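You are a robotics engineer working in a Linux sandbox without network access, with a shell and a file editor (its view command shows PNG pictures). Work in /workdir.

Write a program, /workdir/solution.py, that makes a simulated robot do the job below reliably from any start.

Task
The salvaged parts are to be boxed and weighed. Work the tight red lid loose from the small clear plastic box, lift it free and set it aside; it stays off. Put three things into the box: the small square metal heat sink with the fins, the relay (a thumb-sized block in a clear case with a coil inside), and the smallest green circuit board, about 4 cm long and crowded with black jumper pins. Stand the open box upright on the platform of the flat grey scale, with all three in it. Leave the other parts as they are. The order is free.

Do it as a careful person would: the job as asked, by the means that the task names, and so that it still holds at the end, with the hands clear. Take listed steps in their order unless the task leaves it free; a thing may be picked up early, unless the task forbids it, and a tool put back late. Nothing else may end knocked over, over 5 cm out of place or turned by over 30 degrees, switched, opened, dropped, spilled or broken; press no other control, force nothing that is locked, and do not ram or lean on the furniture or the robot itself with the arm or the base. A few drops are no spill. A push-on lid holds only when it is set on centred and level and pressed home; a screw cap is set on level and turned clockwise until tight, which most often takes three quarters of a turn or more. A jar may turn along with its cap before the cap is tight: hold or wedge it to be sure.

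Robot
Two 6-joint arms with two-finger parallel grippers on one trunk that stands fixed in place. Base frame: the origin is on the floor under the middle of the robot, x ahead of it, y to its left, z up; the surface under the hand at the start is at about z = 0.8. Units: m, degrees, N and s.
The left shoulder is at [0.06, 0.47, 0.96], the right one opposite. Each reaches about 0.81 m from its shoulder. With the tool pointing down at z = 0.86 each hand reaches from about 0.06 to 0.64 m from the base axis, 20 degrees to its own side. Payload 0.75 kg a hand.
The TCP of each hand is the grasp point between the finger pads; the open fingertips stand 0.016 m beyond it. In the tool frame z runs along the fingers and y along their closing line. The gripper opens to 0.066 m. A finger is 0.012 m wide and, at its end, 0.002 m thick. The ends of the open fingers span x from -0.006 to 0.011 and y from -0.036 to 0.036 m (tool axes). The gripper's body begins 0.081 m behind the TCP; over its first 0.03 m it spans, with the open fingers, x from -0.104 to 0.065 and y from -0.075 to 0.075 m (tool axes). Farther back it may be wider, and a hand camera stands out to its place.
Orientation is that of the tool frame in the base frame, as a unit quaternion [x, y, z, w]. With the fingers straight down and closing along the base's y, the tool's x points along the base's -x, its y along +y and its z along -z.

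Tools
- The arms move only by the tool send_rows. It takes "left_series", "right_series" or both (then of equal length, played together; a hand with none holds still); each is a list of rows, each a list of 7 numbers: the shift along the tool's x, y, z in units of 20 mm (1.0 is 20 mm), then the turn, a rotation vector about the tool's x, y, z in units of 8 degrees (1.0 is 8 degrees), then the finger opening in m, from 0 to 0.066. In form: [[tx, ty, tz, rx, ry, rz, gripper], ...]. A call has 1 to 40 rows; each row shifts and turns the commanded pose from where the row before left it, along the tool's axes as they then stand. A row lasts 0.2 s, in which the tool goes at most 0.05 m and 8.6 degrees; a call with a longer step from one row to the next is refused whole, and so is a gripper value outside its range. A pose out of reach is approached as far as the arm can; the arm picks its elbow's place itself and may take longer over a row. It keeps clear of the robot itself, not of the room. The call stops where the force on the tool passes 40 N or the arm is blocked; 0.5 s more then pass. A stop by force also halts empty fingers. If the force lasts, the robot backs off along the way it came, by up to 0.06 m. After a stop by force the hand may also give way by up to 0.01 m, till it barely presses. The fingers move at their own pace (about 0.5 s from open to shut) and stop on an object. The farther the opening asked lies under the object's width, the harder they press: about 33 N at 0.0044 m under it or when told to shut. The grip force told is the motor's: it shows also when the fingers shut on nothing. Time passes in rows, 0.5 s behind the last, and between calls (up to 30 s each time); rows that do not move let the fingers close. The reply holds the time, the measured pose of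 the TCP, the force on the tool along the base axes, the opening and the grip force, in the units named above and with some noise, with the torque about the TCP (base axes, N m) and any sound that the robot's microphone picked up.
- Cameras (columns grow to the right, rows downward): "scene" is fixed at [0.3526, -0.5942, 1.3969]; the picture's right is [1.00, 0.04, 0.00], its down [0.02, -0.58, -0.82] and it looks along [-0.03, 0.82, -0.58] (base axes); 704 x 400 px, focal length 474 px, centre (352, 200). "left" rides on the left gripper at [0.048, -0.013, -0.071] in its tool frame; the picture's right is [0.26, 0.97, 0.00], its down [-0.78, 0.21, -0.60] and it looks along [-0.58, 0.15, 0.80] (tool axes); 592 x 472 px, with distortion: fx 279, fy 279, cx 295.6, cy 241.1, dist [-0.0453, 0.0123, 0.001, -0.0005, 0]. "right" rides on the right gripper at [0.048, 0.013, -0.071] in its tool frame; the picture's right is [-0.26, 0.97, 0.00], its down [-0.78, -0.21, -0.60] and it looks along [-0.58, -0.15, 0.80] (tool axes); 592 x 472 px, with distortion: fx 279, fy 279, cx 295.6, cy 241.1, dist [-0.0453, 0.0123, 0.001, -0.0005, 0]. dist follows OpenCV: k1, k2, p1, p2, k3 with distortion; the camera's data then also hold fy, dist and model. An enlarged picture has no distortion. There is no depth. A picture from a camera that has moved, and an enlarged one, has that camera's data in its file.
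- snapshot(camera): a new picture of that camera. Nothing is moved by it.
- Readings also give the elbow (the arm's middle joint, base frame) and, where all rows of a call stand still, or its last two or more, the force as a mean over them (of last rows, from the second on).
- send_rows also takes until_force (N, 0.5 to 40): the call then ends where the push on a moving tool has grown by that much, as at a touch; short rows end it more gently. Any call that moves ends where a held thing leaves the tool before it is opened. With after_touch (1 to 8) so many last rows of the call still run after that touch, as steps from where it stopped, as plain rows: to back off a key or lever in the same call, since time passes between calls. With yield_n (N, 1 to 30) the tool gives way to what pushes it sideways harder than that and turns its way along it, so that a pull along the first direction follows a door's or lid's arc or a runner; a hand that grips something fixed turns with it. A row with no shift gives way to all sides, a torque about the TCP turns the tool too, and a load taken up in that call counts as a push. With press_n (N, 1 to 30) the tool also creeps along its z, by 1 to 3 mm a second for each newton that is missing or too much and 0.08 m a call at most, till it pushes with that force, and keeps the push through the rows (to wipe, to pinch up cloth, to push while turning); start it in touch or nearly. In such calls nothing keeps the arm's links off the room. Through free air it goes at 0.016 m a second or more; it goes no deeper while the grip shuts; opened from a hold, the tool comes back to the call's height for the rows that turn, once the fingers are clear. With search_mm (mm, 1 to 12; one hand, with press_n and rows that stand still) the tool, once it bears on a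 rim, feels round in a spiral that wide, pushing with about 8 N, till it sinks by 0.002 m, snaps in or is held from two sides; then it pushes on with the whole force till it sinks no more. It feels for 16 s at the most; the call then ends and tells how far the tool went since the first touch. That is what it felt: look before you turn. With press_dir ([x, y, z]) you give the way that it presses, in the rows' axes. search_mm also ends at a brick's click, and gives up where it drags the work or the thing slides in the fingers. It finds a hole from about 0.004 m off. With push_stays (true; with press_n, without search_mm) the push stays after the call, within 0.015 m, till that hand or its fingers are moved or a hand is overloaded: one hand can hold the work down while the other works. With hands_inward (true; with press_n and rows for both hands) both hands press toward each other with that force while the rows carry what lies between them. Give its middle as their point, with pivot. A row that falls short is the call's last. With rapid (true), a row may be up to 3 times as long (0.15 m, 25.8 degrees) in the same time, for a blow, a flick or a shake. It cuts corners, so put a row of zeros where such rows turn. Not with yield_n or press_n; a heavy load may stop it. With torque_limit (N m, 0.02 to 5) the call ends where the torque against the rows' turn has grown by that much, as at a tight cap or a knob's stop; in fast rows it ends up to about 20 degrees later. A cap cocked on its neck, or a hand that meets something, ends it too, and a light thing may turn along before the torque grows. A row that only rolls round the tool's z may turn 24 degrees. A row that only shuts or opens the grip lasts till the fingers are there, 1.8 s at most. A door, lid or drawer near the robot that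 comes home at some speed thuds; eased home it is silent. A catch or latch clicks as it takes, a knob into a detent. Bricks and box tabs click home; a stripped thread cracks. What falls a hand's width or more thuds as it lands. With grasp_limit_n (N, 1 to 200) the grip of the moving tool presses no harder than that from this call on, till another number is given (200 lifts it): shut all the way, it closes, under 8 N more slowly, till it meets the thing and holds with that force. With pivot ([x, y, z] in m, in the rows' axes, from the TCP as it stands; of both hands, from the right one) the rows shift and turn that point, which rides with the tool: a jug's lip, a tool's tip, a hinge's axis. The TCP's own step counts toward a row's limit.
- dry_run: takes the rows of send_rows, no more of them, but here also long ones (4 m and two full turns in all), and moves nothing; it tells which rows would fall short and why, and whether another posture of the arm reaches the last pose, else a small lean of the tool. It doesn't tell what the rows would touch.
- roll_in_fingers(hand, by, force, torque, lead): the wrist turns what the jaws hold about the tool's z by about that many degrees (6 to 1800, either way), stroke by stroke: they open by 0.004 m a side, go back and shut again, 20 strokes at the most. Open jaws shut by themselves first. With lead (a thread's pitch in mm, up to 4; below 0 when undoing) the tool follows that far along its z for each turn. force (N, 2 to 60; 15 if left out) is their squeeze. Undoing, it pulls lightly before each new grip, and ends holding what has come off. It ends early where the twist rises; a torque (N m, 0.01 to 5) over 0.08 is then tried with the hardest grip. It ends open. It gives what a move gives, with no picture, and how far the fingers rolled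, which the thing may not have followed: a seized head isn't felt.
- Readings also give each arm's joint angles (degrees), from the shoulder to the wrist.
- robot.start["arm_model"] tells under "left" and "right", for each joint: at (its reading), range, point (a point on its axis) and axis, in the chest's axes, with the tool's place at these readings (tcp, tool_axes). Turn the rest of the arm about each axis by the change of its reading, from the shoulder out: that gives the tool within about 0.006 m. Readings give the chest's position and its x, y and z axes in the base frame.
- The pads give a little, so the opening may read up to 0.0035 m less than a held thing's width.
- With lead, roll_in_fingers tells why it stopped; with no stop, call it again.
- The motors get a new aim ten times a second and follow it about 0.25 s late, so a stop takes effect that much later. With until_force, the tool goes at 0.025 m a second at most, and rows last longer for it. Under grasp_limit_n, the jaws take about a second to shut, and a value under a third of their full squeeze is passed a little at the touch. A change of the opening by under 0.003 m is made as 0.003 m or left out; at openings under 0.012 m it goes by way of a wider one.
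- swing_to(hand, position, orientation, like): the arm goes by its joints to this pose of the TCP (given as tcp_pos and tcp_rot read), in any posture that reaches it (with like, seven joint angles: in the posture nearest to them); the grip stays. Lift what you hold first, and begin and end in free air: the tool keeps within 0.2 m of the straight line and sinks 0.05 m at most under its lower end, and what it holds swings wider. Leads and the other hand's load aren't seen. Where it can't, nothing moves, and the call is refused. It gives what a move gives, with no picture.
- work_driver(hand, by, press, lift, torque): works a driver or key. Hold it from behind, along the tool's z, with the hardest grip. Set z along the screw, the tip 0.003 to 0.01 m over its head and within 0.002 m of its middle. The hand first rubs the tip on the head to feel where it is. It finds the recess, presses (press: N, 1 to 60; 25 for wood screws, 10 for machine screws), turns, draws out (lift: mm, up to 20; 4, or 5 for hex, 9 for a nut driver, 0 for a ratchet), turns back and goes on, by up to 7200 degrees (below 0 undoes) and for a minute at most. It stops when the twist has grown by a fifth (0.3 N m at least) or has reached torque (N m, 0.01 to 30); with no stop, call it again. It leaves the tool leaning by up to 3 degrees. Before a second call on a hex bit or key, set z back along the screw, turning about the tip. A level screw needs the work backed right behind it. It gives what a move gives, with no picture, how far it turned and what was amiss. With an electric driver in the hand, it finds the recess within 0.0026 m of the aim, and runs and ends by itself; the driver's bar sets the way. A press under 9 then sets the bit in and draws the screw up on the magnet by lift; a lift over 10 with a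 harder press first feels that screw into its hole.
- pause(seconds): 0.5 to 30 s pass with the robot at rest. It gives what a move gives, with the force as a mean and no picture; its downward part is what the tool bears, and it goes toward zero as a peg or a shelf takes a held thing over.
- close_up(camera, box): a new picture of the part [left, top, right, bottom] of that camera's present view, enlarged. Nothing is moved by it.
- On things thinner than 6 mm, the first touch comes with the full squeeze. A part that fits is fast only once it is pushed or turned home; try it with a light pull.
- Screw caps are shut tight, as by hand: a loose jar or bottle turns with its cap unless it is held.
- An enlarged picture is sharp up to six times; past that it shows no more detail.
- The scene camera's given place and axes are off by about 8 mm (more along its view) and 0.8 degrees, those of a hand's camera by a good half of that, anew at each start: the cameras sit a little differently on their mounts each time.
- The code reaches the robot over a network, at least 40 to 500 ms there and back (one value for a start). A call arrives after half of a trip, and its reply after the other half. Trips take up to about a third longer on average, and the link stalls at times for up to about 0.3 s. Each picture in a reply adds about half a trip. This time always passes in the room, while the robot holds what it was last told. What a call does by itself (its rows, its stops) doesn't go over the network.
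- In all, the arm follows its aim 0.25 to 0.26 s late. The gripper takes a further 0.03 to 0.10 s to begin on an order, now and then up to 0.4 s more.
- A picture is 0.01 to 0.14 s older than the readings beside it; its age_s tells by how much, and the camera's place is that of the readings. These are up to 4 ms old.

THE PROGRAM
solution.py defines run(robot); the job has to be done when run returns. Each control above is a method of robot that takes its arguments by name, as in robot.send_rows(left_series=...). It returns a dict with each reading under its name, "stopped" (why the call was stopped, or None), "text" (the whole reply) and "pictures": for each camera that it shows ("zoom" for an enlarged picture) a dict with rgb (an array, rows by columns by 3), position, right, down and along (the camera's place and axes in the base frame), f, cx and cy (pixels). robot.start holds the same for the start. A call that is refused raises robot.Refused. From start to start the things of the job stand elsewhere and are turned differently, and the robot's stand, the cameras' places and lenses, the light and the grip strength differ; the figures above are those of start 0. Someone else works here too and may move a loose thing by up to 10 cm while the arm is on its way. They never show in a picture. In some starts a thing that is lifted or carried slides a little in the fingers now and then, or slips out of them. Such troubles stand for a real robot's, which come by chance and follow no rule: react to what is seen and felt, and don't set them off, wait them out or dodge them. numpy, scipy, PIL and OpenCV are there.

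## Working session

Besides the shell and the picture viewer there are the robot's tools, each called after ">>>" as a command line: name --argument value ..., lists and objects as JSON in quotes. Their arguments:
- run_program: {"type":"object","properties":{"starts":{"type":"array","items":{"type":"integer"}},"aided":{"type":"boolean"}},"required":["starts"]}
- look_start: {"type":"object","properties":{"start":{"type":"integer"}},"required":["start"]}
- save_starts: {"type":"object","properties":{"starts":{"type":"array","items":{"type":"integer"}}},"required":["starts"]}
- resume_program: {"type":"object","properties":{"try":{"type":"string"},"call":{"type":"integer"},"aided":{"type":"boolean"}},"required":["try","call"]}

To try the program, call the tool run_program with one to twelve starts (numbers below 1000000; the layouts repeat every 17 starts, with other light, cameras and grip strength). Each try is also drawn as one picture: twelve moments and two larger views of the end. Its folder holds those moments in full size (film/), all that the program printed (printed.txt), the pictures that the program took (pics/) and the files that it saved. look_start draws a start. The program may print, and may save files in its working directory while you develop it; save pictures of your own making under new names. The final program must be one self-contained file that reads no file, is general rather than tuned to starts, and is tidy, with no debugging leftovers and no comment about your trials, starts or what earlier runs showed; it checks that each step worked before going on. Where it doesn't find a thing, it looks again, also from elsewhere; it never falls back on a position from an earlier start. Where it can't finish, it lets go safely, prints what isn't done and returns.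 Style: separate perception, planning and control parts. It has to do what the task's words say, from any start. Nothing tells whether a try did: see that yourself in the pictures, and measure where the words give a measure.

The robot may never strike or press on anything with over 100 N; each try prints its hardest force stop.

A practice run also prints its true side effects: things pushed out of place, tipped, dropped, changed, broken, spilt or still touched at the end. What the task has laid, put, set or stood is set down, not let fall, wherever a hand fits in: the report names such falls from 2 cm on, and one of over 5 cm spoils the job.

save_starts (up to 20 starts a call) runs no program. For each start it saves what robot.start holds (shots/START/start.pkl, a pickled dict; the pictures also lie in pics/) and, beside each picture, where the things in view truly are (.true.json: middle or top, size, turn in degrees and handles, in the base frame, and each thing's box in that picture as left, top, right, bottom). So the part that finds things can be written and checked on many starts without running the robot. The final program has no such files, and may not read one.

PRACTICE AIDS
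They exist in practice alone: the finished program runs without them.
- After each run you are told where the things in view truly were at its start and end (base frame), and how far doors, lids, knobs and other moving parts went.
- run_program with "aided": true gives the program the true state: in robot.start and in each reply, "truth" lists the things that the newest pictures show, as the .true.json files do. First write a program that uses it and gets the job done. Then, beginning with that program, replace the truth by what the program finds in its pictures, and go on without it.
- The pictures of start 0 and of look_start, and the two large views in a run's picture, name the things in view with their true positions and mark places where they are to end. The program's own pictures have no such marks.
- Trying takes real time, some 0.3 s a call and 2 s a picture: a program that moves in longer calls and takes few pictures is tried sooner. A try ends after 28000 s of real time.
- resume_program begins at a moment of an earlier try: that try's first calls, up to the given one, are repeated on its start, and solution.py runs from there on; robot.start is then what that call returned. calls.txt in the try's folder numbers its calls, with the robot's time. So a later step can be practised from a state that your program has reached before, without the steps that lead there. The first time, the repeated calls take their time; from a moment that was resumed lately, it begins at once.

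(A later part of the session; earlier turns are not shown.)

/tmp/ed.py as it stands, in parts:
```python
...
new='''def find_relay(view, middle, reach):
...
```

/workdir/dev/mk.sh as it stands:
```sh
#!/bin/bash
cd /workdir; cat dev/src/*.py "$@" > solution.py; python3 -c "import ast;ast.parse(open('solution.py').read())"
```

```bash
cd /workdir && dev/mk.sh && md5sum solution.py dev/final_v2.py && wc solution.py
```

```text
d33034f9c963b05bd087836b08dff13c  solution.py
d33034f9c963b05bd087836b08dff13c  dev/final_v2.py
 1652  9480 79140 solution.py
```

```bash
cd /workdir && grep -n -i -E "truth|spy|stub|open\(|pickle|imwrite|start [0-9]|trial|debug|TODO" dev/final_v2.py | head -20
```

```text
867:        trials = [np.r_[q[:joint], angle, q[joint + 1:]] for angle in np.radians([0, -70, 70, -140, 140])]
869:        q = max(trials, key=lambda trial: chain.forward(trial)[:3, column] @ goal[:3, column])
```

>>> run_program --starts '[5121,5122,5123,5124,5125,5126,5127,5128,5129,5130]'

```text
start 5121: the program ran to its end; ended at 319 s after 159 calls; force stops 0; side effects: none; picture: runs/050_start5121/film.png
truly, at the start (base frame, m): parts box middle [0.42, 0.08, 0.826], turned -90.0 degrees; heat sink middle [0.374, 0.247, 0.807], turned -154.0 degrees; jumper board middle [0.571, 0.187, 0.811], turned -93.0 degrees; clear relay middle [0.598, 0.092, 0.812], turned -83.0 degrees; parts scale pan top [0.398, -0.15, 0.818], turned -90.0 degrees; parts scale middle [0.38, -0.15, 0.809], turned -90.0 degrees; lid middle [0.42, 0.08, 0.851], turned -90.0 degrees; parts scale tare button middle [0.294, -0.205, 0.819], slid to -0.0 (shut 0.0, open 0.002); tin signal modulator middle [0.578, -0.043, 0.813], turned -98.0 degrees; red wire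 middle [0.581, -0.067, 0.803]; 20-pin memory chip marked 006 middle [0.554, 0.05, 0.805], turned -102.0 degrees; orange wire middle [0.589, -0.066, 0.805]; blue wire middle [0.59, -0.081, 0.804]; 20-pin memory chip marked 005 middle [0.564, 0.049, 0.805], turned -112.0 degrees; black wire middle [0.601, -0.072, 0.807]; black wire middle [0.602, -0.084, 0.808]
truly, at the end (base frame, m): parts box middle [0.398, -0.151, 0.844], turned -90.0 degrees; heat sink middle [0.397, -0.15, 0.849], turned -90.0 degrees; jumper board middle [0.397, -0.13, 0.832], turned 1.0 degrees; clear relay middle [0.4, -0.177, 0.832], turned -92.0 degrees; parts scale pan top [0.398, -0.15, 0.818], turned -90.0 degrees; lid middle [0.304, 0.331, 0.818], turned -120.0 degrees; cell contact slider middle [0.55, -0.309, 0.839], slid to 0.0 (shut 0.0, open 0.007); parts scale tare button middle [0.294, -0.205, 0.819], slid to -0.0 (shut 0.0, open 0.002); cell tester load key middle [0.568, -0.359, 0.828], slid to -0.0 (shut 0.0, open 0.002); aa battery middle [0.56, -0.427, 0.807], turned 0.0 degrees; aa battery middle [0.56, -0.455, 0.807], turned 0.0 degrees; aa battery middle [0.56, -0.483, 0.807], turned 0.0 degrees; cell tester middle [0.58, -0.335, 0.821], turned -90.0 degrees; parts scale middle [0.38, -0.15, 0.809], turned -90.0 degrees; board with two cracked joints middle [0.58, -0.585, 0.805], turned -86.0 degrees; solder reel middle [0.545, -0.685, 0.812], turned -82.0 degrees
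truly, parts that move: parts scale tare button slides from 0 (shut) to 2 (open) mm: -0 at the start, -0 to -0 on the way, -0 at the end; cell contact slider slides from 0 (shut) to 7 (open) mm: 0 at the start, 0 to 0 on the way, 0 at the end; cell tester load key slides from 0 (shut) to 2 (open) mm: -0 at the start, -0 to -0 on the way, -0 at the end; chip tester power switch slides from 0 (shut) to 12 (open) mm: 0 at the start, 0 to 0 on the way, 0 at the end; test socket lid turns from 0 (shut) to 105 (open) degrees: -0 at the start, -0 to -0 on the way, -0 at the end
Done.

start 5122: the program ran to its end; ended at 389 s after 164 calls; force stops 0; side effects: none; picture: runs/050_start5122/film.png
truly, at the start (base frame, m): parts box middle [0.47, 0.08, 0.826], turned -90.0 degrees; heat sink middle [0.403, 0.288, 0.807], turned -16.0 degrees; jumper board middle [0.583, 0.205, 0.811], turned -70.0 degrees; clear relay middle [0.648, 0.092, 0.812], turned -83.0 degrees; parts scale pan top [0.448, -0.15, 0.818], turned -90.0 degrees; parts scale tare button middle [0.344, -0.205, 0.819], slid to -0.0 (shut 0.0, open 0.002); parts scale middle [0.43, -0.15, 0.809], turned -90.0 degrees; lid middle [0.47, 0.08, 0.851], turned -90.0 degrees; tin signal modulator middle [0.628, -0.043, 0.813], turned -98.0 degrees; red wire middle [0.631, -0.067, 0.803]; 20-pin memory chip marked 006 middle [0.604, 0.051, 0.805], turned -102.0 degrees; orange wire middle [0.639, -0.066, 0.805]; blue wire middle [0.64, -0.081, 0.804]; 20-pin memory chip marked 005 middle [0.614, 0.05, 0.805], turned -112.0 degrees; black wire middle [0.651, -0.072, 0.807]; black wire middle [0.652, -0.084, 0.808]
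truly, at the end (base frame, m): parts box middle [0.446, -0.15, 0.844], turned -91.0 degrees; heat sink middle [0.448, -0.151, 0.849], turned 0.0 degrees; jumper board middle [0.443, -0.13, 0.832], turned 0.0 degrees; clear relay middle [0.448, -0.176, 0.832], turned -94.0 degrees; parts scale pan top [0.448, -0.15, 0.818], turned -90.0 degrees; lid middle [0.478, 0.393, 0.818], turned -93.0 degrees; parts scale tare button middle [0.344, -0.205, 0.819], slid to -0.0 (shut 0.0, open 0.002); cell contact slider middle [0.6, -0.309, 0.839], slid to 0.0 (shut 0.0, open 0.007); parts scale middle [0.43, -0.15, 0.809], turned -90.0 degrees; cell tester load key middle [0.618, -0.359, 0.828], slid to -0.0 (shut 0.0, open 0.002); aa battery middle [0.61, -0.427, 0.807], turned 0.0 degrees; aa battery middle [0.61, -0.455, 0.807], turned 0.0 degrees; aa battery middle [0.61, -0.483, 0.807], turned 0.0 degrees; cell tester middle [0.63, -0.335, 0.821], turned -90.0 degrees; chip tester middle [0.645, 0.52, 0.828], turned -90.0 degrees; board with two cracked joints middle [0.63, -0.585, 0.805], turned -86.0 degrees
truly, parts that move: parts scale tare button slides from 0 (shut) to 2 (open) mm: -0 at the start, -0 to -0 on the way, -0 at the end; cell contact slider slides from 0 (shut) to 7 (open) mm: 0 at the start, 0 to 0 on the way, 0 at the end; cell tester load key slides from 0 (shut) to 2 (open) mm: -0 at the start, -0 to -0 on the way, -0 at the end; chip tester power switch slides from 0 (shut) to 12 (open) mm: 0 at the start, 0 to 0 on the way, 0 at the end; chip tester test key slides from 0 (shut) to 2 (open) mm: -0 at the start, -0 to -0 on the way, -0 at the end; test socket lid turns from 0 (shut) to 105 (open) degrees: -0 at the start, -0 to -0 on the way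, -0 at the end
Setback: the relay seems to have been moved.
Done.

start 5123: the program ran to its end; ended at 298 s after 148 calls; force stops 0; side effects: none; picture: runs/050_start5123/film.png
truly, at the start (base frame, m): parts box middle [0.42, 0.13, 0.826], turned -90.0 degrees; heat sink middle [0.476, 0.286, 0.807], turned -134.0 degrees; jumper board middle [0.554, 0.245, 0.811], turned 166.0 degrees; clear relay middle [0.598, 0.142, 0.812], turned -83.0 degrees; parts scale pan top [0.398, -0.1, 0.818], turned -90.0 degrees; parts scale tare button middle [0.294, -0.155, 0.819], slid to -0.0 (shut 0.0, open 0.002); parts scale middle [0.38, -0.1, 0.809], turned -90.0 degrees; lid middle [0.42, 0.13, 0.851], turned -90.0 degrees; tin signal modulator middle [0.578, 0.007, 0.813], turned -98.0 degrees; red wire middle [0.581, -0.017, 0.803]; 20-pin memory chip marked 006 middle [0.554, 0.101, 0.805], turned -102.0 degrees; orange wire middle [0.589, -0.016, 0.805]; blue wire middle [0.59, -0.031, 0.804]; 20-pin memory chip marked 005 middle [0.564, 0.1, 0.805], turned -112.0 degrees; black wire middle [0.601, -0.022, 0.807]; black wire middle [0.602, -0.034, 0.808]
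truly, at the end (base frame, m): parts box middle [0.394, -0.1, 0.844], turned -108.0 degrees; heat sink middle [0.395, -0.102, 0.849], turned -112.0 degrees; jumper board middle [0.396, -0.083, 0.832], turned 167.0 degrees; clear relay middle [0.386, -0.124, 0.832], turned -111.0 degrees; parts scale pan top [0.398, -0.1, 0.818], turned -90.0 degrees; lid middle [0.324, 0.248, 0.818], turned -135.0 degrees; aa battery middle [0.56, -0.405, 0.807], turned 0.0 degrees; aa battery middle [0.56, -0.433, 0.807], turned 0.0 degrees; aa battery middle [0.56, -0.377, 0.807], turned 0.0 degrees; cell contact slider middle [0.55, -0.259, 0.839], slid to 0.0 (shut 0.0, open 0.007); cell tester load key middle [0.568, -0.309, 0.828], slid to -0.0 (shut 0.0, open 0.002); parts scale tare button middle [0.294, -0.155, 0.819], slid to -0.0 (shut 0.0, open 0.002); cell tester middle [0.58, -0.285, 0.821], turned -90.0 degrees; board with two cracked joints middle [0.58, -0.535, 0.805], turned -86.0 degrees; solder reel middle [0.545, -0.635, 0.812], turned -82.0 degrees; parts scale middle [0.38, -0.1, 0.809], turned -90.0 degrees
truly, parts that move: parts scale tare button slides from 0 (shut) to 2 (open) mm: -0 at the start, -0 to -0 on the way, -0 at the end; cell tester load key slides from 0 (shut) to 2 (open) mm: -0 at the start, -0 to -0 on the way, -0 at the end; cell contact slider slides from 0 (shut) to 7 (open) mm: 0 at the start, 0 to 0 on the way, 0 at the end; chip tester power switch slides from 0 (shut) to 12 (open) mm: 0 at the start, 0 to 0 on the way, 0 at the end; test socket lid turns from 0 (shut) to 105 (open) degrees: -0 at the start, -0 to -0 on the way, -0 at the end
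Done.

start 5124: the program ran to its end; ended at 321 s after 157 calls; force stops 0; side effects: none; picture: runs/050_start5124/film.png
truly, at the start (base frame, m): parts box middle [0.47, 0.08, 0.826], turned -90.0 degrees; heat sink middle [0.487, 0.32, 0.807], turned -131.0 degrees; jumper board middle [0.595, 0.212, 0.811], turned -119.0 degrees; clear relay middle [0.648, 0.092, 0.812], turned -83.0 degrees; parts scale pan top [0.448, -0.15, 0.818], turned -90.0 degrees; parts scale tare button middle [0.344, -0.205, 0.819], slid to -0.0 (shut 0.0, open 0.002); parts scale middle [0.43, -0.15, 0.809], turned -90.0 degrees; lid middle [0.47, 0.08, 0.851], turned -90.0 degrees; 20-pin memory chip marked 006 middle [0.604, 0.05, 0.805], turned -102.0 degrees; tin signal modulator middle [0.628, -0.043, 0.813], turned -98.0 degrees; 20-pin memory chip marked 005 middle [0.614, 0.049, 0.805], turned -112.0 degrees; red wire middle [0.631, -0.067, 0.803]; orange wire middle [0.639, -0.066, 0.805]; edge connector adapter middle [0.6, 0.101, 0.804], turned -95.0 degrees; blue wire middle [0.64, -0.081, 0.804]
truly, at the end (base frame, m): parts box middle [0.449, -0.153, 0.844], turned -93.0 degrees; heat sink middle [0.45, -0.151, 0.849], turned -91.0 degrees; jumper board middle [0.447, -0.13, 0.832], turned -89.0 degrees; clear relay middle [0.449, -0.18, 0.832], turned -92.0 degrees; parts scale pan top [0.448, -0.15, 0.818], turned -90.0 degrees; parts scale tare button middle [0.344, -0.205, 0.819], slid to -0.0 (shut 0.0, open 0.002); lid middle [0.352, 0.212, 0.818], turned -109.0 degrees; cell contact slider middle [0.6, -0.309, 0.839], slid to 0.0 (shut 0.0, open 0.007); cell tester load key middle [0.618, -0.359, 0.828], slid to -0.0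 (shut 0.0, open 0.002); parts scale middle [0.43, -0.15, 0.809], turned -90.0 degrees; aa battery middle [0.61, -0.427, 0.807], turned 0.0 degrees; aa battery middle [0.61, -0.455, 0.807], turned 0.0 degrees; aa battery middle [0.61, -0.483, 0.807], turned 0.0 degrees; cell tester middle [0.63, -0.335, 0.821], turned -90.0 degrees; chip tester middle [0.645, 0.52, 0.828], turned -90.0 degrees; test socket lid middle [0.663, 0.556, 0.853], turned to -0.0 degrees (shut 0.0, open 105.0)
truly, parts that move: parts scale tare button slides from 0 (shut) to 2 (open) mm: -0 at the start, -0 to -0 on the way, -0 at the end; test socket lid turns from 0 (shut) to 105 (open) degrees: -0 at the start, -0 to -0 on the way, -0 at the end; cell contact slider slides from 0 (shut) to 7 (open) mm: 0 at the start, 0 to 0 on the way, 0 at the end; chip tester power switch slides from 0 (shut) to 12 (open) mm: 0 at the start, 0 to 0 on the way, 0 at the end; chip tester test key slides from 0 (shut) to 2 (open) mm: -0 at the start, -0 to -0 on the way, -0 at the end; cell tester load key slides from 0 (shut) to 2 (open) mm: -0 at the start, -0 to -0 on the way, -0 at the end
Done.

start 5125: the program ran to its end; ended at 405 s after 192 calls; force stops 0; side effects: none; picture: runs/050_start5125/film.png
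truly, at the start (base frame, m): parts box middle [0.42, 0.03, 0.826], turned -90.0 degrees; heat sink middle [0.335, 0.219, 0.807], turned -47.0 degrees; jumper board middle [0.542, 0.16, 0.811], turned 102.0 degrees; clear relay middle [0.598, 0.042, 0.812], turned -83.0 degrees; parts scale pan top [0.398, -0.2, 0.818], turned -90.0 degrees; lid middle [0.42, 0.03, 0.851], turned -90.0 degrees; parts scale middle [0.38, -0.2, 0.809], turned -90.0 degrees; parts scale tare button middle [0.294, -0.255, 0.819], slid to -0.0 (shut 0.0, open 0.002); tin signal modulator middle [0.578, -0.093, 0.813], turned -98.0 degrees; 20-pin memory chip marked 006 middle [0.554, 0.0, 0.805], turned -102.0 degrees; red wire middle [0.581, -0.117, 0.803]; 20-pin memory chip marked 005 middle [0.564, -0.001, 0.805], turned -112.0 degrees; orange wire middle [0.589, -0.116, 0.805]; blue wire middle [0.59, -0.131, 0.804]; 16-pin memory chip middle [0.578, -0.004, 0.805], turned -98.0 degrees; black wire middle [0.601, -0.122, 0.807]
truly, at the end (base frame, m): parts box middle [0.395, -0.2, 0.844], turned -106.0 degrees; heat sink middle [0.397, -0.2, 0.852], turned -18.0 degrees; jumper board middle [0.398, -0.182, 0.832], turned 162.0 degrees; clear relay middle [0.382, -0.226, 0.835], turned -88.0 degrees; parts scale pan top [0.398, -0.2, 0.818], turned -90.0 degrees; parts scale tare button middle [0.294, -0.255, 0.819], slid to -0.0 (shut 0.0, open 0.002); lid middle [0.425, 0.285, 0.818], turned -73.0 degrees; cell contact slider middle [0.55, -0.359, 0.839], slid to 0.0 (shut 0.0, open 0.007); cell tester load key middle [0.568, -0.409, 0.828], slid to -0.0 (shut 0.0, open 0.002); parts scale middle [0.38, -0.2, 0.809], turned -90.0 degrees; aa battery middle [0.56, -0.477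, 0.807], turned 0.0 degrees; cell tester middle [0.58, -0.385, 0.821], turned -90.0 degrees; aa battery middle [0.56, -0.505, 0.807], turned 0.0 degrees; aa battery middle [0.56, -0.533, 0.807], turned 0.0 degrees; board with two cracked joints middle [0.58, -0.635, 0.805], turned -86.0 degrees
truly, parts that move: parts scale tare button slides from 0 (shut) to 2 (open) mm: -0 at the start, -0 to -0 on the way, -0 at the end; cell contact slider slides from 0 (shut) to 7 (open) mm: 0 at the start, 0 to 0 on the way, 0 at the end; cell tester load key slides from 0 (shut) to 2 (open) mm: -0 at the start, -0 to -0 on the way, -0 at the end; chip tester power switch slides from 0 (shut) to 12 (open) mm: 0 at the start, 0 to 0 on the way, 0 at the end; chip tester test key slides from 0 (shut) to 2 (open) mm: -0 at the start, -0 to -0 on the way, -0 at the end; test socket lid turns from 0 (shut) to 105 (open) degrees: -0 at the start, -0 to -0 on the way, -0 at the end
Setback: the relay slipped out of the fingers.
Setback: the box seems to have been moved.
Setback: the circuit board seems to have been moved.
Done.

start 5126: the program ran to its end; ended at 323 s after 164 calls; force stops 0; side effects: none; picture: runs/050_start5126/film.png
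truly, at the start (base frame, m): parts box middle [0.42, 0.13, 0.826], turned -90.0 degrees; heat sink middle [0.343, 0.358, 0.807], turned -147.0 degrees; jumper board middle [0.552, 0.216, 0.811], turned 103.0 degrees; clear relay middle [0.598, 0.142, 0.812], turned -83.0 degrees; parts scale pan top [0.398, -0.1, 0.818], turned -90.0 degrees; parts scale middle [0.38, -0.1, 0.809], turned -90.0 degrees; parts scale tare button middle [0.294, -0.155, 0.819], slid to -0.0 (shut 0.0, open 0.002); lid middle [0.42, 0.13, 0.851], turned -90.0 degrees; tin signal modulator middle [0.578, 0.007, 0.813], turned -98.0 degrees; 20-pin memory chip marked 006 middle [0.554, 0.101, 0.805], turned -102.0 degrees; red wire middle [0.581, -0.017, 0.803]; 20-pin memory chip marked 005 middle [0.564, 0.1, 0.805], turned -112.0 degrees; orange wire middle [0.589, -0.016, 0.805]; blue wire middle [0.59, -0.031, 0.804]; 16-pin memory chip middle [0.578, 0.096, 0.805], turned -98.0 degrees; edge connector adapter middle [0.55, 0.152, 0.804], turned -95.0 degrees
truly, at the end (base frame, m): parts box middle [0.396, -0.1, 0.844], turned -92.0 degrees; heat sink middle [0.399, -0.099, 0.849], turned -95.0 degrees; jumper board middle [0.394, -0.082, 0.832], turned -177.0 degrees; clear relay middle [0.399, -0.122, 0.832], turned -94.0 degrees; parts scale pan top [0.398, -0.1, 0.818], turned -90.0 degrees; lid middle [0.328, 0.47, 0.818], turned -136.0 degrees; aa battery middle [0.56, -0.433, 0.807], turned 0.0 degrees; aa battery middle [0.56, -0.405, 0.807], turned 0.0 degrees; aa battery middle [0.56, -0.377, 0.807], turned 0.0 degrees; cell contact slider middle [0.55, -0.259, 0.839], slid to 0.0 (shut 0.0, open 0.007); cell tester load key middle [0.568, -0.309, 0.828], slid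 to -0.0 (shut 0.0, open 0.002); parts scale tare button middle [0.294, -0.155, 0.819], slid to -0.0 (shut 0.0, open 0.002); cell tester middle [0.58, -0.285, 0.821], turned -90.0 degrees; board with two cracked joints middle [0.58, -0.535, 0.805], turned -86.0 degrees; solder reel middle [0.545, -0.635, 0.812], turned -82.0 degrees; parts scale middle [0.38, -0.1, 0.809], turned -90.0 degrees
truly, parts that move: parts scale tare button slides from 0 (shut) to 2 (open) mm: -0 at the start, -0 to -0 on the way, -0 at the end; cell contact slider slides from 0 (shut) to 7 (open) mm: 0 at the start, 0 to 0 on the way, 0 at the end; cell tester load key slides from 0 (shut) to 2 (open) mm: -0 at the start, -0 to -0 on the way, -0 at the end; chip tester power switch slides from 0 (shut) to 12 (open) mm: 0 at the start, 0 to 0 on the way, 0 at the end; test socket lid turns from 0 (shut) to 105 (open) degrees: -0 at the start, -0 to -0 on the way, -0 at the end; chip tester test key slides from 0 (shut) to 2 (open) mm: -0 at the start, -0 to -0 on the way, -0 at the end
Setback: the heat sink slipped out of the fingers.
Done.

start 5127: the program ran to its end; ended at 331 s after 167 calls; force stops 0; side effects: none; picture: runs/050_start5127/film.png
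truly, at the start (base frame, m): parts box middle [0.42, 0.08, 0.826], turned -90.0 degrees; heat sink middle [0.405, 0.228, 0.807], turned 146.0 degrees; jumper board middle [0.557, 0.192, 0.811], turned 10.0 degrees; clear relay middle [0.598, 0.092, 0.812], turned -83.0 degrees; parts scale pan top [0.398, -0.15, 0.818], turned -90.0 degrees; lid middle [0.42, 0.08, 0.851], turned -90.0 degrees; parts scale middle [0.38, -0.15, 0.809], turned -90.0 degrees; parts scale tare button middle [0.294, -0.205, 0.819], slid to -0.0 (shut 0.0, open 0.002); 20-pin memory chip marked 006 middle [0.554, 0.051, 0.805], turned -102.0 degrees; tin signal modulator middle [0.578, -0.043, 0.813], turned -98.0 degrees; 20-pin memory chip marked 005 middle [0.564, 0.05, 0.805], turned -112.0 degrees; red wire middle [0.581, -0.067, 0.803]; edge connector adapter middle [0.55, 0.102, 0.804], turned -95.0 degrees; 16-pin memory chip middle [0.578, 0.046, 0.805], turned -98.0 degrees; orange wire middle [0.589, -0.066, 0.805]; blue wire middle [0.59, -0.081, 0.804]
truly, at the end (base frame, m): parts box middle [0.394, -0.152, 0.844], turned -91.0 degrees; heat sink middle [0.395, -0.149, 0.849], turned -173.0 degrees; jumper board middle [0.388, -0.135, 0.832], turned 1.0 degrees; clear relay middle [0.392, -0.176, 0.832], turned -87.0 degrees; parts scale pan top [0.398, -0.15, 0.818], turned -90.0 degrees; lid middle [0.297, 0.218, 0.818], turned -90.0 degrees; parts scale tare button middle [0.294, -0.205, 0.819], slid to -0.0 (shut 0.0, open 0.002); cell contact slider middle [0.55, -0.309, 0.839], slid to 0.0 (shut 0.0, open 0.007); cell tester load key middle [0.568, -0.359, 0.828], slid to -0.0 (shut 0.0, open 0.002); aa battery middle [0.56, -0.427, 0.807], turned 0.0 degrees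; aa battery middle [0.56, -0.455, 0.807], turned 0.0 degrees; aa battery middle [0.56, -0.483, 0.807], turned 0.0 degrees; cell tester middle [0.58, -0.335, 0.821], turned -90.0 degrees; parts scale middle [0.38, -0.15, 0.809], turned -90.0 degrees; chip tester middle [0.595, 0.52, 0.828], turned -90.0 degrees; board with two cracked joints middle [0.58, -0.585, 0.805], turned -86.0 degrees
truly, parts that move: parts scale tare button slides from 0 (shut) to 2 (open) mm: -0 at the start, -0 to -0 on the way, -0 at the end; cell contact slider slides from 0 (shut) to 7 (open) mm: 0 at the start, 0 to 0 on the way, 0 at the end; chip tester power switch slides from 0 (shut) to 12 (open) mm: 0 at the start, 0 to 0 on the way, 0 at the end; test socket lid turns from 0 (shut) to 105 (open) degrees: -0 at the start, -0 to -0 on the way, -0 at the end; cell tester load key slides from 0 (shut) to 2 (open) mm: -0 at the start, -0 to -0 on the way, -0 at the end; chip tester test key slides from 0 (shut) to 2 (open) mm: -0 at the start, -0 to -0 on the way, -0 at the end
Setback: the circuit board seems to have been moved.
Done.

start 5128: the program ran to its end; ended at 322 s after 166 calls; force stops 1, the hardest at 40 N; side effects: none; picture: runs/050_start5128/film.png
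truly, at the start (base frame, m): parts box middle [0.47, 0.13, 0.826], turned -90.0 degrees; heat sink middle [0.444, 0.362, 0.807], turned 55.0 degrees; jumper board middle [0.599, 0.253, 0.811], turned 120.0 degrees; clear relay middle [0.648, 0.142, 0.812], turned -83.0 degrees; parts scale pan top [0.448, -0.1, 0.818], turned -90.0 degrees; parts scale tare button middle [0.344, -0.155, 0.819], slid to -0.0 (shut 0.0, open 0.002); parts scale middle [0.43, -0.1, 0.809], turned -90.0 degrees; lid middle [0.47, 0.13, 0.851], turned -90.0 degrees; tin signal modulator middle [0.628, 0.007, 0.813], turned -98.0 degrees; cell contact slider middle [0.6, -0.259, 0.839], slid to 0.0 (shut 0.0, open 0.007); red wire middle [0.631, -0.017, 0.803]; blue wire middle [0.64, -0.031, 0.804]; orange wire middle [0.639, -0.016, 0.805]; black wire middle [0.652, -0.034, 0.808]; black wire middle [0.651, -0.022, 0.807]; 20-pin memory chip marked 006 middle [0.604, 0.1, 0.805], turned -102.0 degrees
truly, at the end (base frame, m): parts box middle [0.445, -0.102, 0.844], turned -92.0 degrees; heat sink middle [0.446, -0.1, 0.849], turned 87.0 degrees; jumper board middle [0.445, -0.081, 0.832], turned 177.0 degrees; clear relay middle [0.442, -0.125, 0.832], turned -95.0 degrees; parts scale pan top [0.448, -0.1, 0.818], turned -90.0 degrees; lid middle [0.361, 0.435, 0.818], turned -124.0 degrees; parts scale tare button middle [0.344, -0.155, 0.819], slid to -0.0 (shut 0.0, open 0.002); chip tester power switch middle [0.617, 0.544, 0.845], slid to 0.0 (shut 0.0, open 0.012); aa battery middle [0.61, -0.433, 0.807], turned 0.0 degrees; aa battery middle [0.61, -0.405, 0.807], turned 0.0 degrees; aa battery middle [0.61, -0.377, 0.807], turned 0.0 degrees; cell contact slider middle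 [0.6, -0.259, 0.839], slid to 0.0 (shut 0.0, open 0.007); cell tester load key middle [0.618, -0.309, 0.828], slid to -0.0 (shut 0.0, open 0.002); chip tester test key middle [0.618, 0.612, 0.84], slid to -0.0 (shut 0.0, open 0.002); cell tester middle [0.63, -0.285, 0.821], turned -90.0 degrees; board with two cracked joints middle [0.63, -0.535, 0.805], turned -86.0 degrees
truly, parts that move: parts scale tare button slides from 0 (shut) to 2 (open) mm: -0 at the start, -0 to -0 on the way, -0 at the end; cell contact slider slides from 0 (shut) to 7 (open) mm: 0 at the start, 0 to 0 on the way, 0 at the end; chip tester power switch slides from 0 (shut) to 12 (open) mm: 0 at the start, 0 to 0 on the way, 0 at the end; chip tester test key slides from 0 (shut) to 2 (open) mm: -0 at the start, -0 to -0 on the way, -0 at the end; cell tester load key slides from 0 (shut) to 2 (open) mm: -0 at the start, -0 to -0 on the way, -0 at the end; test socket lid turns from 0 (shut) to 105 (open) degrees: -0 at the start, -0 to -0 on the way, -0 at the end
Setback: the heat sink slipped out of the fingers.
Done.

start 5129: the program ran to its end; ended at 348 s after 150 calls; force stops 0; side effects: none; picture: runs/050_start5129/film.png
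truly, at the start (base frame, m): parts box middle [0.47, 0.13, 0.826], turned -90.0 degrees; heat sink middle [0.401, 0.382, 0.807], turned 166.0 degrees; jumper board middle [0.617, 0.232, 0.811], turned -104.0 degrees; clear relay middle [0.648, 0.142, 0.812], turned -83.0 degrees; parts scale pan top [0.448, -0.1, 0.818], turned -90.0 degrees; parts scale tare button middle [0.344, -0.155, 0.819], slid to -0.0 (shut 0.0, open 0.002); parts scale middle [0.43, -0.1, 0.809], turned -90.0 degrees; lid middle [0.47, 0.13, 0.851], turned -90.0 degrees; tin signal modulator middle [0.628, 0.007, 0.813], turned -98.0 degrees; 20-pin memory chip marked 006 middle [0.604, 0.101, 0.805], turned -102.0 degrees; red wire middle [0.631, -0.017, 0.803]; orange wire middle [0.639, -0.016, 0.805]; blue wire middle [0.64, -0.031, 0.804]; 20-pin memory chip marked 005 middle [0.614, 0.1, 0.805], turned -112.0 degrees; black wire middle [0.651, -0.022, 0.807]; black wire middle [0.652, -0.034, 0.808]
truly, at the end (base frame, m): parts box middle [0.444, -0.101, 0.844], turned -93.0 degrees; heat sink middle [0.447, -0.1, 0.849], turned 176.0 degrees; jumper board middle [0.441, -0.082, 0.832], turned -87.0 degrees; clear relay middle [0.444, -0.128, 0.832], turned -91.0 degrees; parts scale pan top [0.448, -0.1, 0.818], turned -90.0 degrees; lid middle [0.391, 0.51, 0.818], turned -137.0 degrees; parts scale tare button middle [0.344, -0.155, 0.819], slid to -0.0 (shut 0.0, open 0.002); chip tester power switch middle [0.617, 0.544, 0.845], slid to 0.0 (shut 0.0, open 0.012); aa battery middle [0.61, -0.405, 0.807], turned 0.0 degrees; aa battery middle [0.61, -0.433, 0.807], turned 0.0 degrees; aa battery middle [0.61, -0.377, 0.807], turned 0.0 degrees; cell contact slider middle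 [0.6, -0.259, 0.839], slid to 0.0 (shut 0.0, open 0.007); cell tester load key middle [0.618, -0.309, 0.828], slid to -0.0 (shut 0.0, open 0.002); cell tester middle [0.63, -0.285, 0.821], turned -90.0 degrees; chip tester middle [0.645, 0.57, 0.828], turned -90.0 degrees; board with two cracked joints middle [0.63, -0.535, 0.805], turned -86.0 degrees
truly, parts that move: parts scale tare button slides from 0 (shut) to 2 (open) mm: -0 at the start, -0 to -0 on the way, -0 at the end; chip tester power switch slides from 0 (shut) to 12 (open) mm: 0 at the start, 0 to 0 on the way, 0 at the end; cell contact slider slides from 0 (shut) to 7 (open) mm: 0 at the start, 0 to 0 on the way, 0 at the end; test socket lid turns from 0 (shut) to 105 (open) degrees: -0 at the start, -0 to -0 on the way, -0 at the end; chip tester test key slides from 0 (shut) to 2 (open) mm: -0 at the start, -0 to -0 on the way, -0 at the end; cell tester load key slides from 0 (shut) to 2 (open) mm: -0 at the start, -0 to -0 on the way, -0 at the end
Done.

start 5130: the program ran to its end; ended at 330 s after 157 calls; force stops 1, the hardest at 40 N; side effects: none; picture: runs/050_start5130/film.png
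truly, at the start (base frame, m): parts box middle [0.42, 0.08, 0.826], turned -90.0 degrees; heat sink middle [0.421, 0.323, 0.807], turned 51.0 degrees; jumper board middle [0.56, 0.223, 0.811], turned 60.0 degrees; clear relay middle [0.598, 0.092, 0.812], turned -83.0 degrees; parts scale pan top [0.398, -0.15, 0.818], turned -90.0 degrees; parts scale middle [0.38, -0.15, 0.809], turned -90.0 degrees; parts scale tare button middle [0.294, -0.205, 0.819], slid to -0.0 (shut 0.0, open 0.002); lid middle [0.42, 0.08, 0.851], turned -90.0 degrees; tin signal modulator middle [0.578, -0.043, 0.813], turned -98.0 degrees; edge connector adapter middle [0.55, 0.102, 0.804], turned -95.0 degrees; red wire middle [0.581, -0.067, 0.803]; orange wire middle [0.589, -0.066, 0.805]; blue wire middle [0.59, -0.081, 0.804]; 20-pin memory chip marked 006 middle [0.554, 0.051, 0.805], turned -102.0 degrees; printer port bracket middle [0.627, 0.178, 0.813], turned -82.0 degrees; black wire middle [0.601, -0.072, 0.807]
truly, at the end (base frame, m): parts box middle [0.397, -0.151, 0.844], turned -92.0 degrees; heat sink middle [0.4, -0.15, 0.849], turned 90.0 degrees; jumper board middle [0.394, -0.131, 0.832], turned -1.0 degrees; clear relay middle [0.394, -0.175, 0.832], turned -92.0 degrees; parts scale pan top [0.398, -0.15, 0.818], turned -90.0 degrees; parts scale tare button middle [0.294, -0.205, 0.819], slid to -0.0 (shut 0.0, open 0.002); lid middle [0.296, 0.201, 0.818], turned -108.0 degrees; cell contact slider middle [0.55, -0.309, 0.839], slid to 0.0 (shut 0.0, open 0.007); cell tester load key middle [0.568, -0.359, 0.828], slid to -0.0 (shut 0.0, open 0.002); aa battery middle [0.56, -0.427, 0.807], turned 0.0 degrees; aa battery middle [0.56, -0.455, 0.807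], turned 0.0 degrees; aa battery middle [0.56, -0.483, 0.807], turned 0.0 degrees; cell tester middle [0.58, -0.335, 0.821], turned -90.0 degrees; parts scale middle [0.38, -0.15, 0.809], turned -90.0 degrees; chip tester middle [0.595, 0.52, 0.828], turned -90.0 degrees; test socket lid middle [0.613, 0.556, 0.853], turned to -0.0 degrees (shut 0.0, open 105.0)
truly, parts that move: parts scale tare button slides from 0 (shut) to 2 (open) mm: -0 at the start, -0 to -0 on the way, -0 at the end; test socket lid turns from 0 (shut) to 105 (open) degrees: -0 at the start, -0 to -0 on the way, -0 at the end; cell contact slider slides from 0 (shut) to 7 (open) mm: 0 at the start, 0 to 0 on the way, 0 at the end; chip tester power switch slides from 0 (shut) to 12 (open) mm: 0 at the start, 0 to 0 on the way, 0 at the end; cell tester load key slides from 0 (shut) to 2 (open) mm: -0 at the start, -0 to -0 on the way, -0 at the end
Done.
```

View /workdir/runs/050_start5125/film.png

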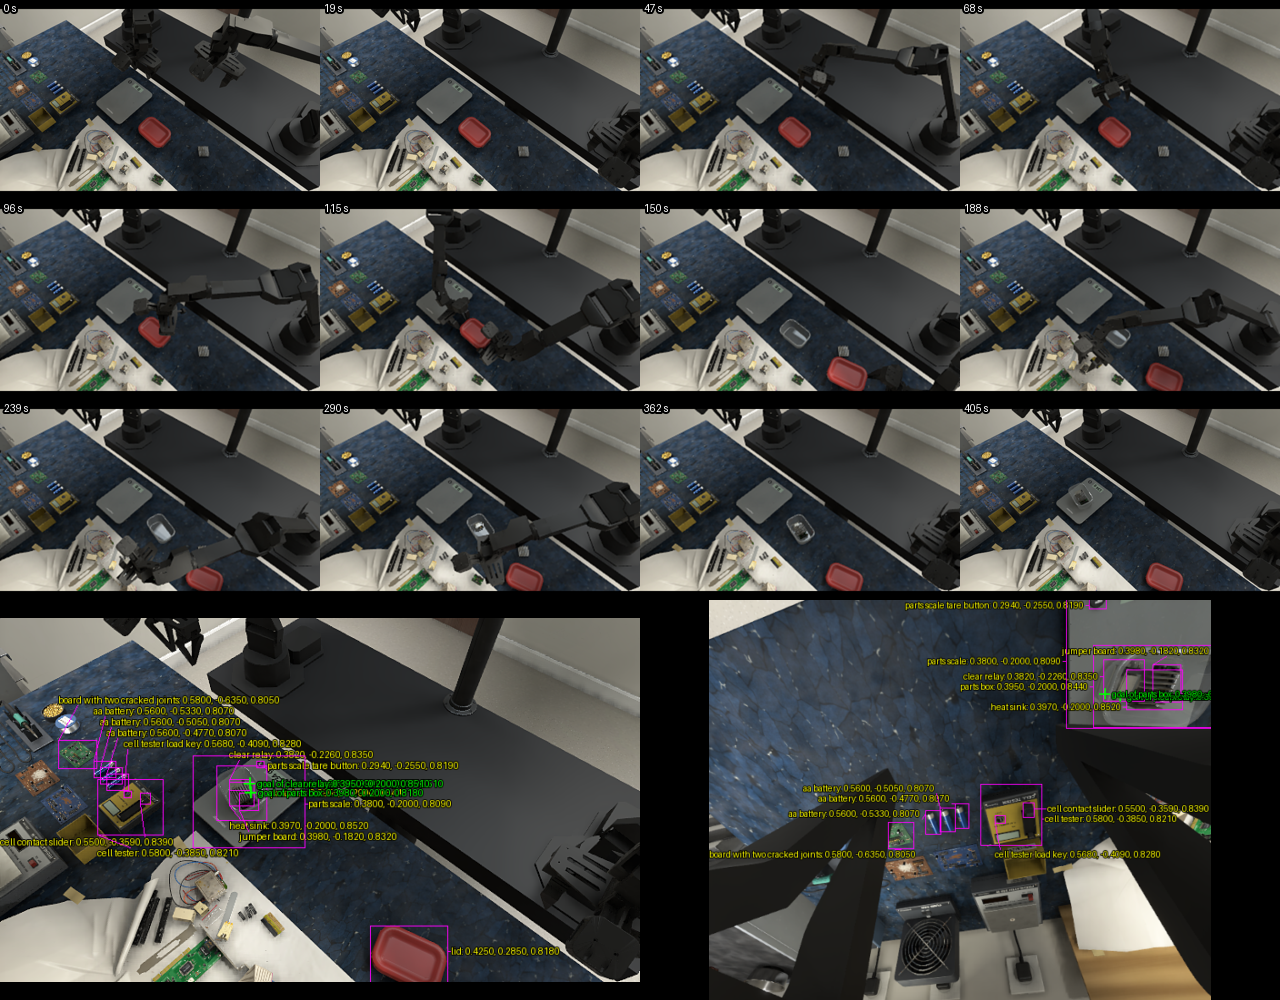

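```bash
cd /workdir && ls runs/050_start5128 && head -c 1500 runs/050_start5128/calls.txt && echo ... && grep -n -i -E "stop|left the|slip" runs/050_start5128/calls.txt runs/050_start5126/calls.txt runs/050_start5130/calls.txt | cut -c1-260 | head -40
```

```text
calls.txt
film
film.png
pics
printed.txt
solution.py
1 4.6 s send_rows
2 4.7 s snapshot
3 9.8 s send_rows
4 9.8 s snapshot
5 14.1 s send_rows
6 18.3 s send_rows
7 18.4 s snapshot
8 26.0 s send_rows
9 26.1 s snapshot
10 29.1 s send_rows
11 29.2 s snapshot
12 31.4 s send_rows
13 31.5 s snapshot
14 35.5 s send_rows
15 35.6 s snapshot
16 39.4 s send_rows
17 39.5 s snapshot
18 42.2 s send_rows
19 42.2 s snapshot
20 45.9 s send_rows
21 45.9 s snapshot
22 48.2 s send_rows
23 48.2 s snapshot
24 53.1 s send_rows
25 59.6 s send_rows
26 59.6 s snapshot
27 61.9 s send_rows
28 62.0 s snapshot
29 66.0 s send_rows
30 66.1 s snapshot
31 68.5 s send_rows
32 68.6 s snapshot
33 71.4 s send_rows
34 71.5 s snapshot
35 74.1 s send_rows
36 74.2 s snapshot
37 77.3 s send_rows
38 77.3 s snapshot
39 79.8 s send_rows
40 79.8 s snapshot
41 85.4 s send_rows
42 87.0 s send_rows
43 87.1 s snapshot
44 91.8 s send_rows
45 91.8 s snapshot
46 97.7 s send_rows
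47 99.7 s send_rows
48 105.1 s send_rows
49 105.2 s snapshot
50 108.1 s send_rows
51 109.7 s send_rows
52 111.3 s send_rows
53 112.3 s send_rows
54 113.2 s send_rows
55 114.8 s send_rows
56 116.6 s send_rows
57 118.6 s send_rows
58 120.6 s send_rows
59 125.8 s send_rows
60 130.2 s send_rows
61 130.3 s snapshot
62 136.0 s send_rows
63 136.1 s snapshot
64 138.5 s send_rows
65 139.8 s send_rows
66 140.8 s send_rows
67 142.4 s send_rows
68 144.0 s send_rows
69 148.0 s send_rows
70 150.2 s send_rows
71 152.2 s send_rows
72 153.4 s send_rows
73 155.2 s send_rows
74 161.6 s send_rows
75 161.7 s snapshot
76 166.1 s...
```

View /workdir/runs/050_start5128/film.png

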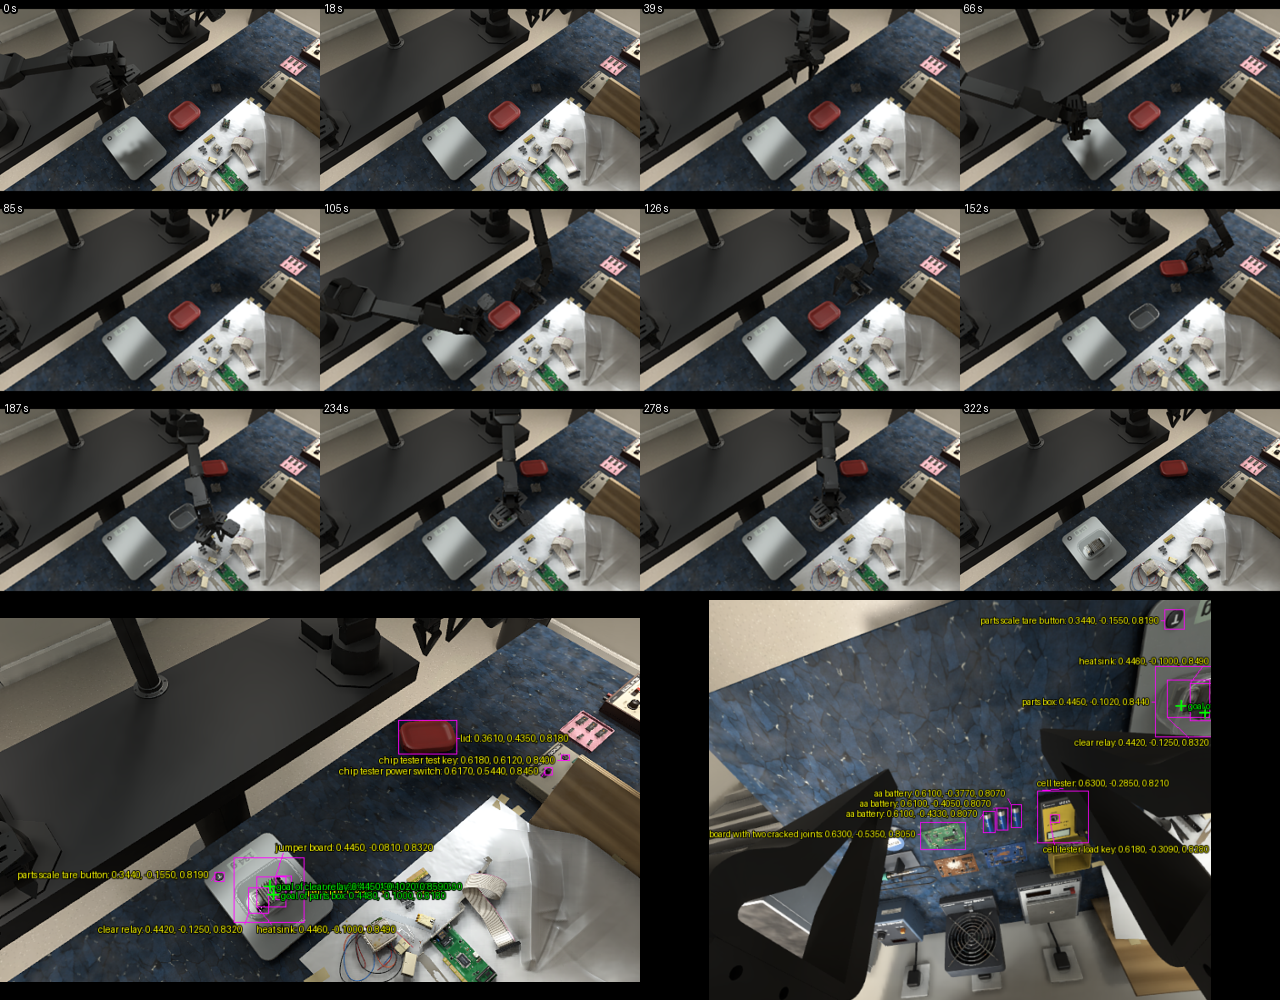

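```bash
cd /workdir && grep -n "slipped" solution.py && sed -n '/^def box_part/,/^def /p' solution.py | head -120; grep -n "^def \|^class \|    def " dev/src/f_job.py
```

```text
1199:            raise Trouble(f"the {thing.name} slipped out of the fingers")
9:def first(options, otherwise):
15:class Job:
18:    def __init__(self, robot):
37:    def park(self, arm):
44:    def bring(self, arm, goal, alone=True):
54:    def clear_hands(self):
66:    def look_round(self):
73:    def calibrate(self):
95:    def view_of(self, spot, height, span=None, swing=0.0):
106:    def find(self, thing, near=None, radius=0.25, clarity=1.0, levels=None):
133:    def confirm(self, arm, thing, span=None):
147:    def lid_is_loose(self):
151:    def loosen_lid(self):
174:    def lid_lies_aside(self):
178:    def set_lid_aside(self):
206:    def open_box(self):
227:    def best_grasp(self, part):
234:    def make_room(self, part):
241:    def pick(self, part):
256:    def lower_into_box(self, arm, part):
268:    def is_over_box(self, part):
272:    def shows_in_box(self, part):
282:    def box_part(self, part):
297:    def box_is_on_pan(self):
301:    def carry_box_to(self, spot):
321:    def weigh(self):
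339:    def persist(self, tries, step, *arguments):
353:    def work(self):
364:def run(robot):
```

```bash
cd /workdir && sed -n 241,296p dev/src/f_job.py && sed -n 1185,1202p solution.py && sed -n 112,150p runs/050_start5128/calls.txt | tr '\n' ';' && ls runs/050_start5128/pics | grep png | tail -30 | tr '\n' ' '
```

```text
    def pick(self, part):
        """Take hold of a part and lift it. Returns the arm that holds it."""
        arm, grasp = self.best_grasp(part)
        if clearance(np.vstack([grasp.sweep, part.outline()]), self.box.pose, BOX_SIZE) < 0.001:
            self.make_room(part)
            arm, grasp = self.best_grasp(part)
        arm.grip = OPEN
        self.bring(arm, grasp.start)
        self.confirm(arm, part, 0.12)
        arm.fingers(grasp.width + PLAY)
        arm.move(grasp.pose, step=0.008, within=0.0025, free=False)
        arm.take(part, grasp.width - 0.006, grasp.width + 0.009)
        arm.rise()
        return arm

    def lower_into_box(self, arm, part):
        in_hand = arm.load.in_hand.copy()
        in_hand[1, 3] = 0
        goal = release_pose(arm.model, self.box.pose, part.size, in_hand, arm.width + 0.001, self.places[part])
        if goal is None:
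            raise Trouble(f"the box is out of reach with the {part.name}")
        self.bring(arm, at_height(goal, CLEAR))
        self.confirm(arm, self.box)
        arm.move(goal, step=0.008, free=False)
        arm.release(arm.width + 0.007)
        arm.rise()

    def is_over_box(self, part):
        beside, _ = gaps(part.middle(), self.box.pose, BOX_SIZE)
        return beside[0] < -0.003

    def shows_in_box(self, part):
        """Look into the box for a part, and round it. A part let go over it that is not outside is in it."""
        self.find(self.box)
        view = self.busy.look(self.box.middle(), self.box.span)
        floor = self.box.pose[:3, 3] + UP * 0.003
        was_over = self.is_over_box(part)
        if part.spot_in(view, floor, 0.035, 0.8, [floor[2], floor[2] + 0.02]):
            return self.is_over_box(part)
        return self.is_over_box(part) if part.spot_in(view, floor, 0.12) else was_over

    def box_part(self, part):
        if self.box.doubted_at is not None:
            self.find(self.box)
        if part.pose is None:
            self.find(part, self.box.pose[:3, 3] + [0.1, 0.08, 0], 0.5)
        elif distance(part.pose, self.box.middle()) < 0.09 and self.shows_in_box(part):
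            return
        else:
            self.find(part)
        self.lower_into_box(self.pick(part), part)
        if not self.shows_in_box(part):
            raise Trouble(f"the {part.name} is not in the box")

    # ---- the scale ---------------------------------------------------------------------

            series = {self.name + "_series": np.array(rows).tolist()}
            stopped = self.link.call("send_rows", **series)["stopped"]
            if stopped:
                self.command, self.halted = self.chain.forward(self.joints()), True
            self.check_load()
            if stopped:
                return stopped
        return None

    def check_load(self):
        """Make sure that what the hand holds is still there; else note where it fell."""
        if self.load and self.width < 0.35 * self.load.width:
            thing, fell = self.load.thing, self.pose @ self.load.in_hand
            thing.pose, self.load = flat_pose(*fell[:2, 3], yaw_of(fell), thing.levels[0]), None
            raise Trouble(f"the {thing.name} slipped out of the fingers")

    def follow(self, path, free=True):
        """Take the tool along true poses. In free air the command is then tied to the readings anew.
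112 231.0 s snapshot;113 234.3 s send_rows;114 236.3 s send_rows;115 238.1 s send_rows;116 240.3 s send_rows;117 240.4 s close_up;118 240.8 s close_up;119 243.7 s send_rows;120 243.7 s close_up;121 246.3 s send_rows;122 247.9 s send_rows;123 248.0 s close_up;124 250.5 s send_rows;125 251.9 s send_rows;126 253.5 s send_rows;127 255.8 s send_rows;128 257.6 s send_rows;129 259.0 s send_rows;130 260.6 s send_rows;131 260.6 s close_up;132 263.1 s send_rows;133 264.7 s send_rows;134 264.8 s close_up;135 267.2 s send_rows;136 268.6 s send_rows;137 270.2 s send_rows;138 272.2 s send_rows;139 275.0 s send_rows;140 275.1 s snapshot;141 277.9 s send_rows;142 280.4 s send_rows;143 281.9 s send_rows;144 284.1 s send_rows;145 284.2 s close_up;146 284.6 s close_up;147 288.0 s send_rows;148 288.1 s snapshot;149 290.8 s send_rows;150 290.9 s close_up;064_right.png 079_left.png 082_left.png 097_left.png 099_zoom.png 101_zoom.png 104_zoom.png 107_zoom.png 115_left.png 121_zoom.png 122_zoom.png 125_zoom.png 127_zoom.png 129_zoom.png 132_zoom.png 139_left.png 145_zoom.png 146_zoom.png 148_zoom.png 152_zoom.png 160_zoom.png 164_zoom.png 170_left.png 176_zoom.png 177_zoom.png 179_left.png 181_zoom.png 185_left.png 197_zoom.png 198_left.png 
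```

```bash
cd /workdir && python3 -c "
from PIL import Image
ims=[Image.open(f'runs/050_start5128/pics/{n}_zoom.png').convert('RGB').resize((360,300)) for n in ('152','160','164','176')]
W=Image.new('RGB',(1440,300))
for i,m in enumerate(ims): W.paste(m,(360*i,0))
W.save('/tmp/slip5128.png')"; cat runs/050_start5128/printed.txt; md5sum solution.py runs/050_start5130/solution.py runs/048_start5109/solution.py; python3 -m py_compile solution.py && echo compiles
```

```text
Setback: the heat sink slipped out of the fingers.
Done.
d33034f9c963b05bd087836b08dff13c  solution.py
d33034f9c963b05bd087836b08dff13c  runs/050_start5130/solution.py
d33034f9c963b05bd087836b08dff13c  runs/048_start5109/solution.py
compiles
```

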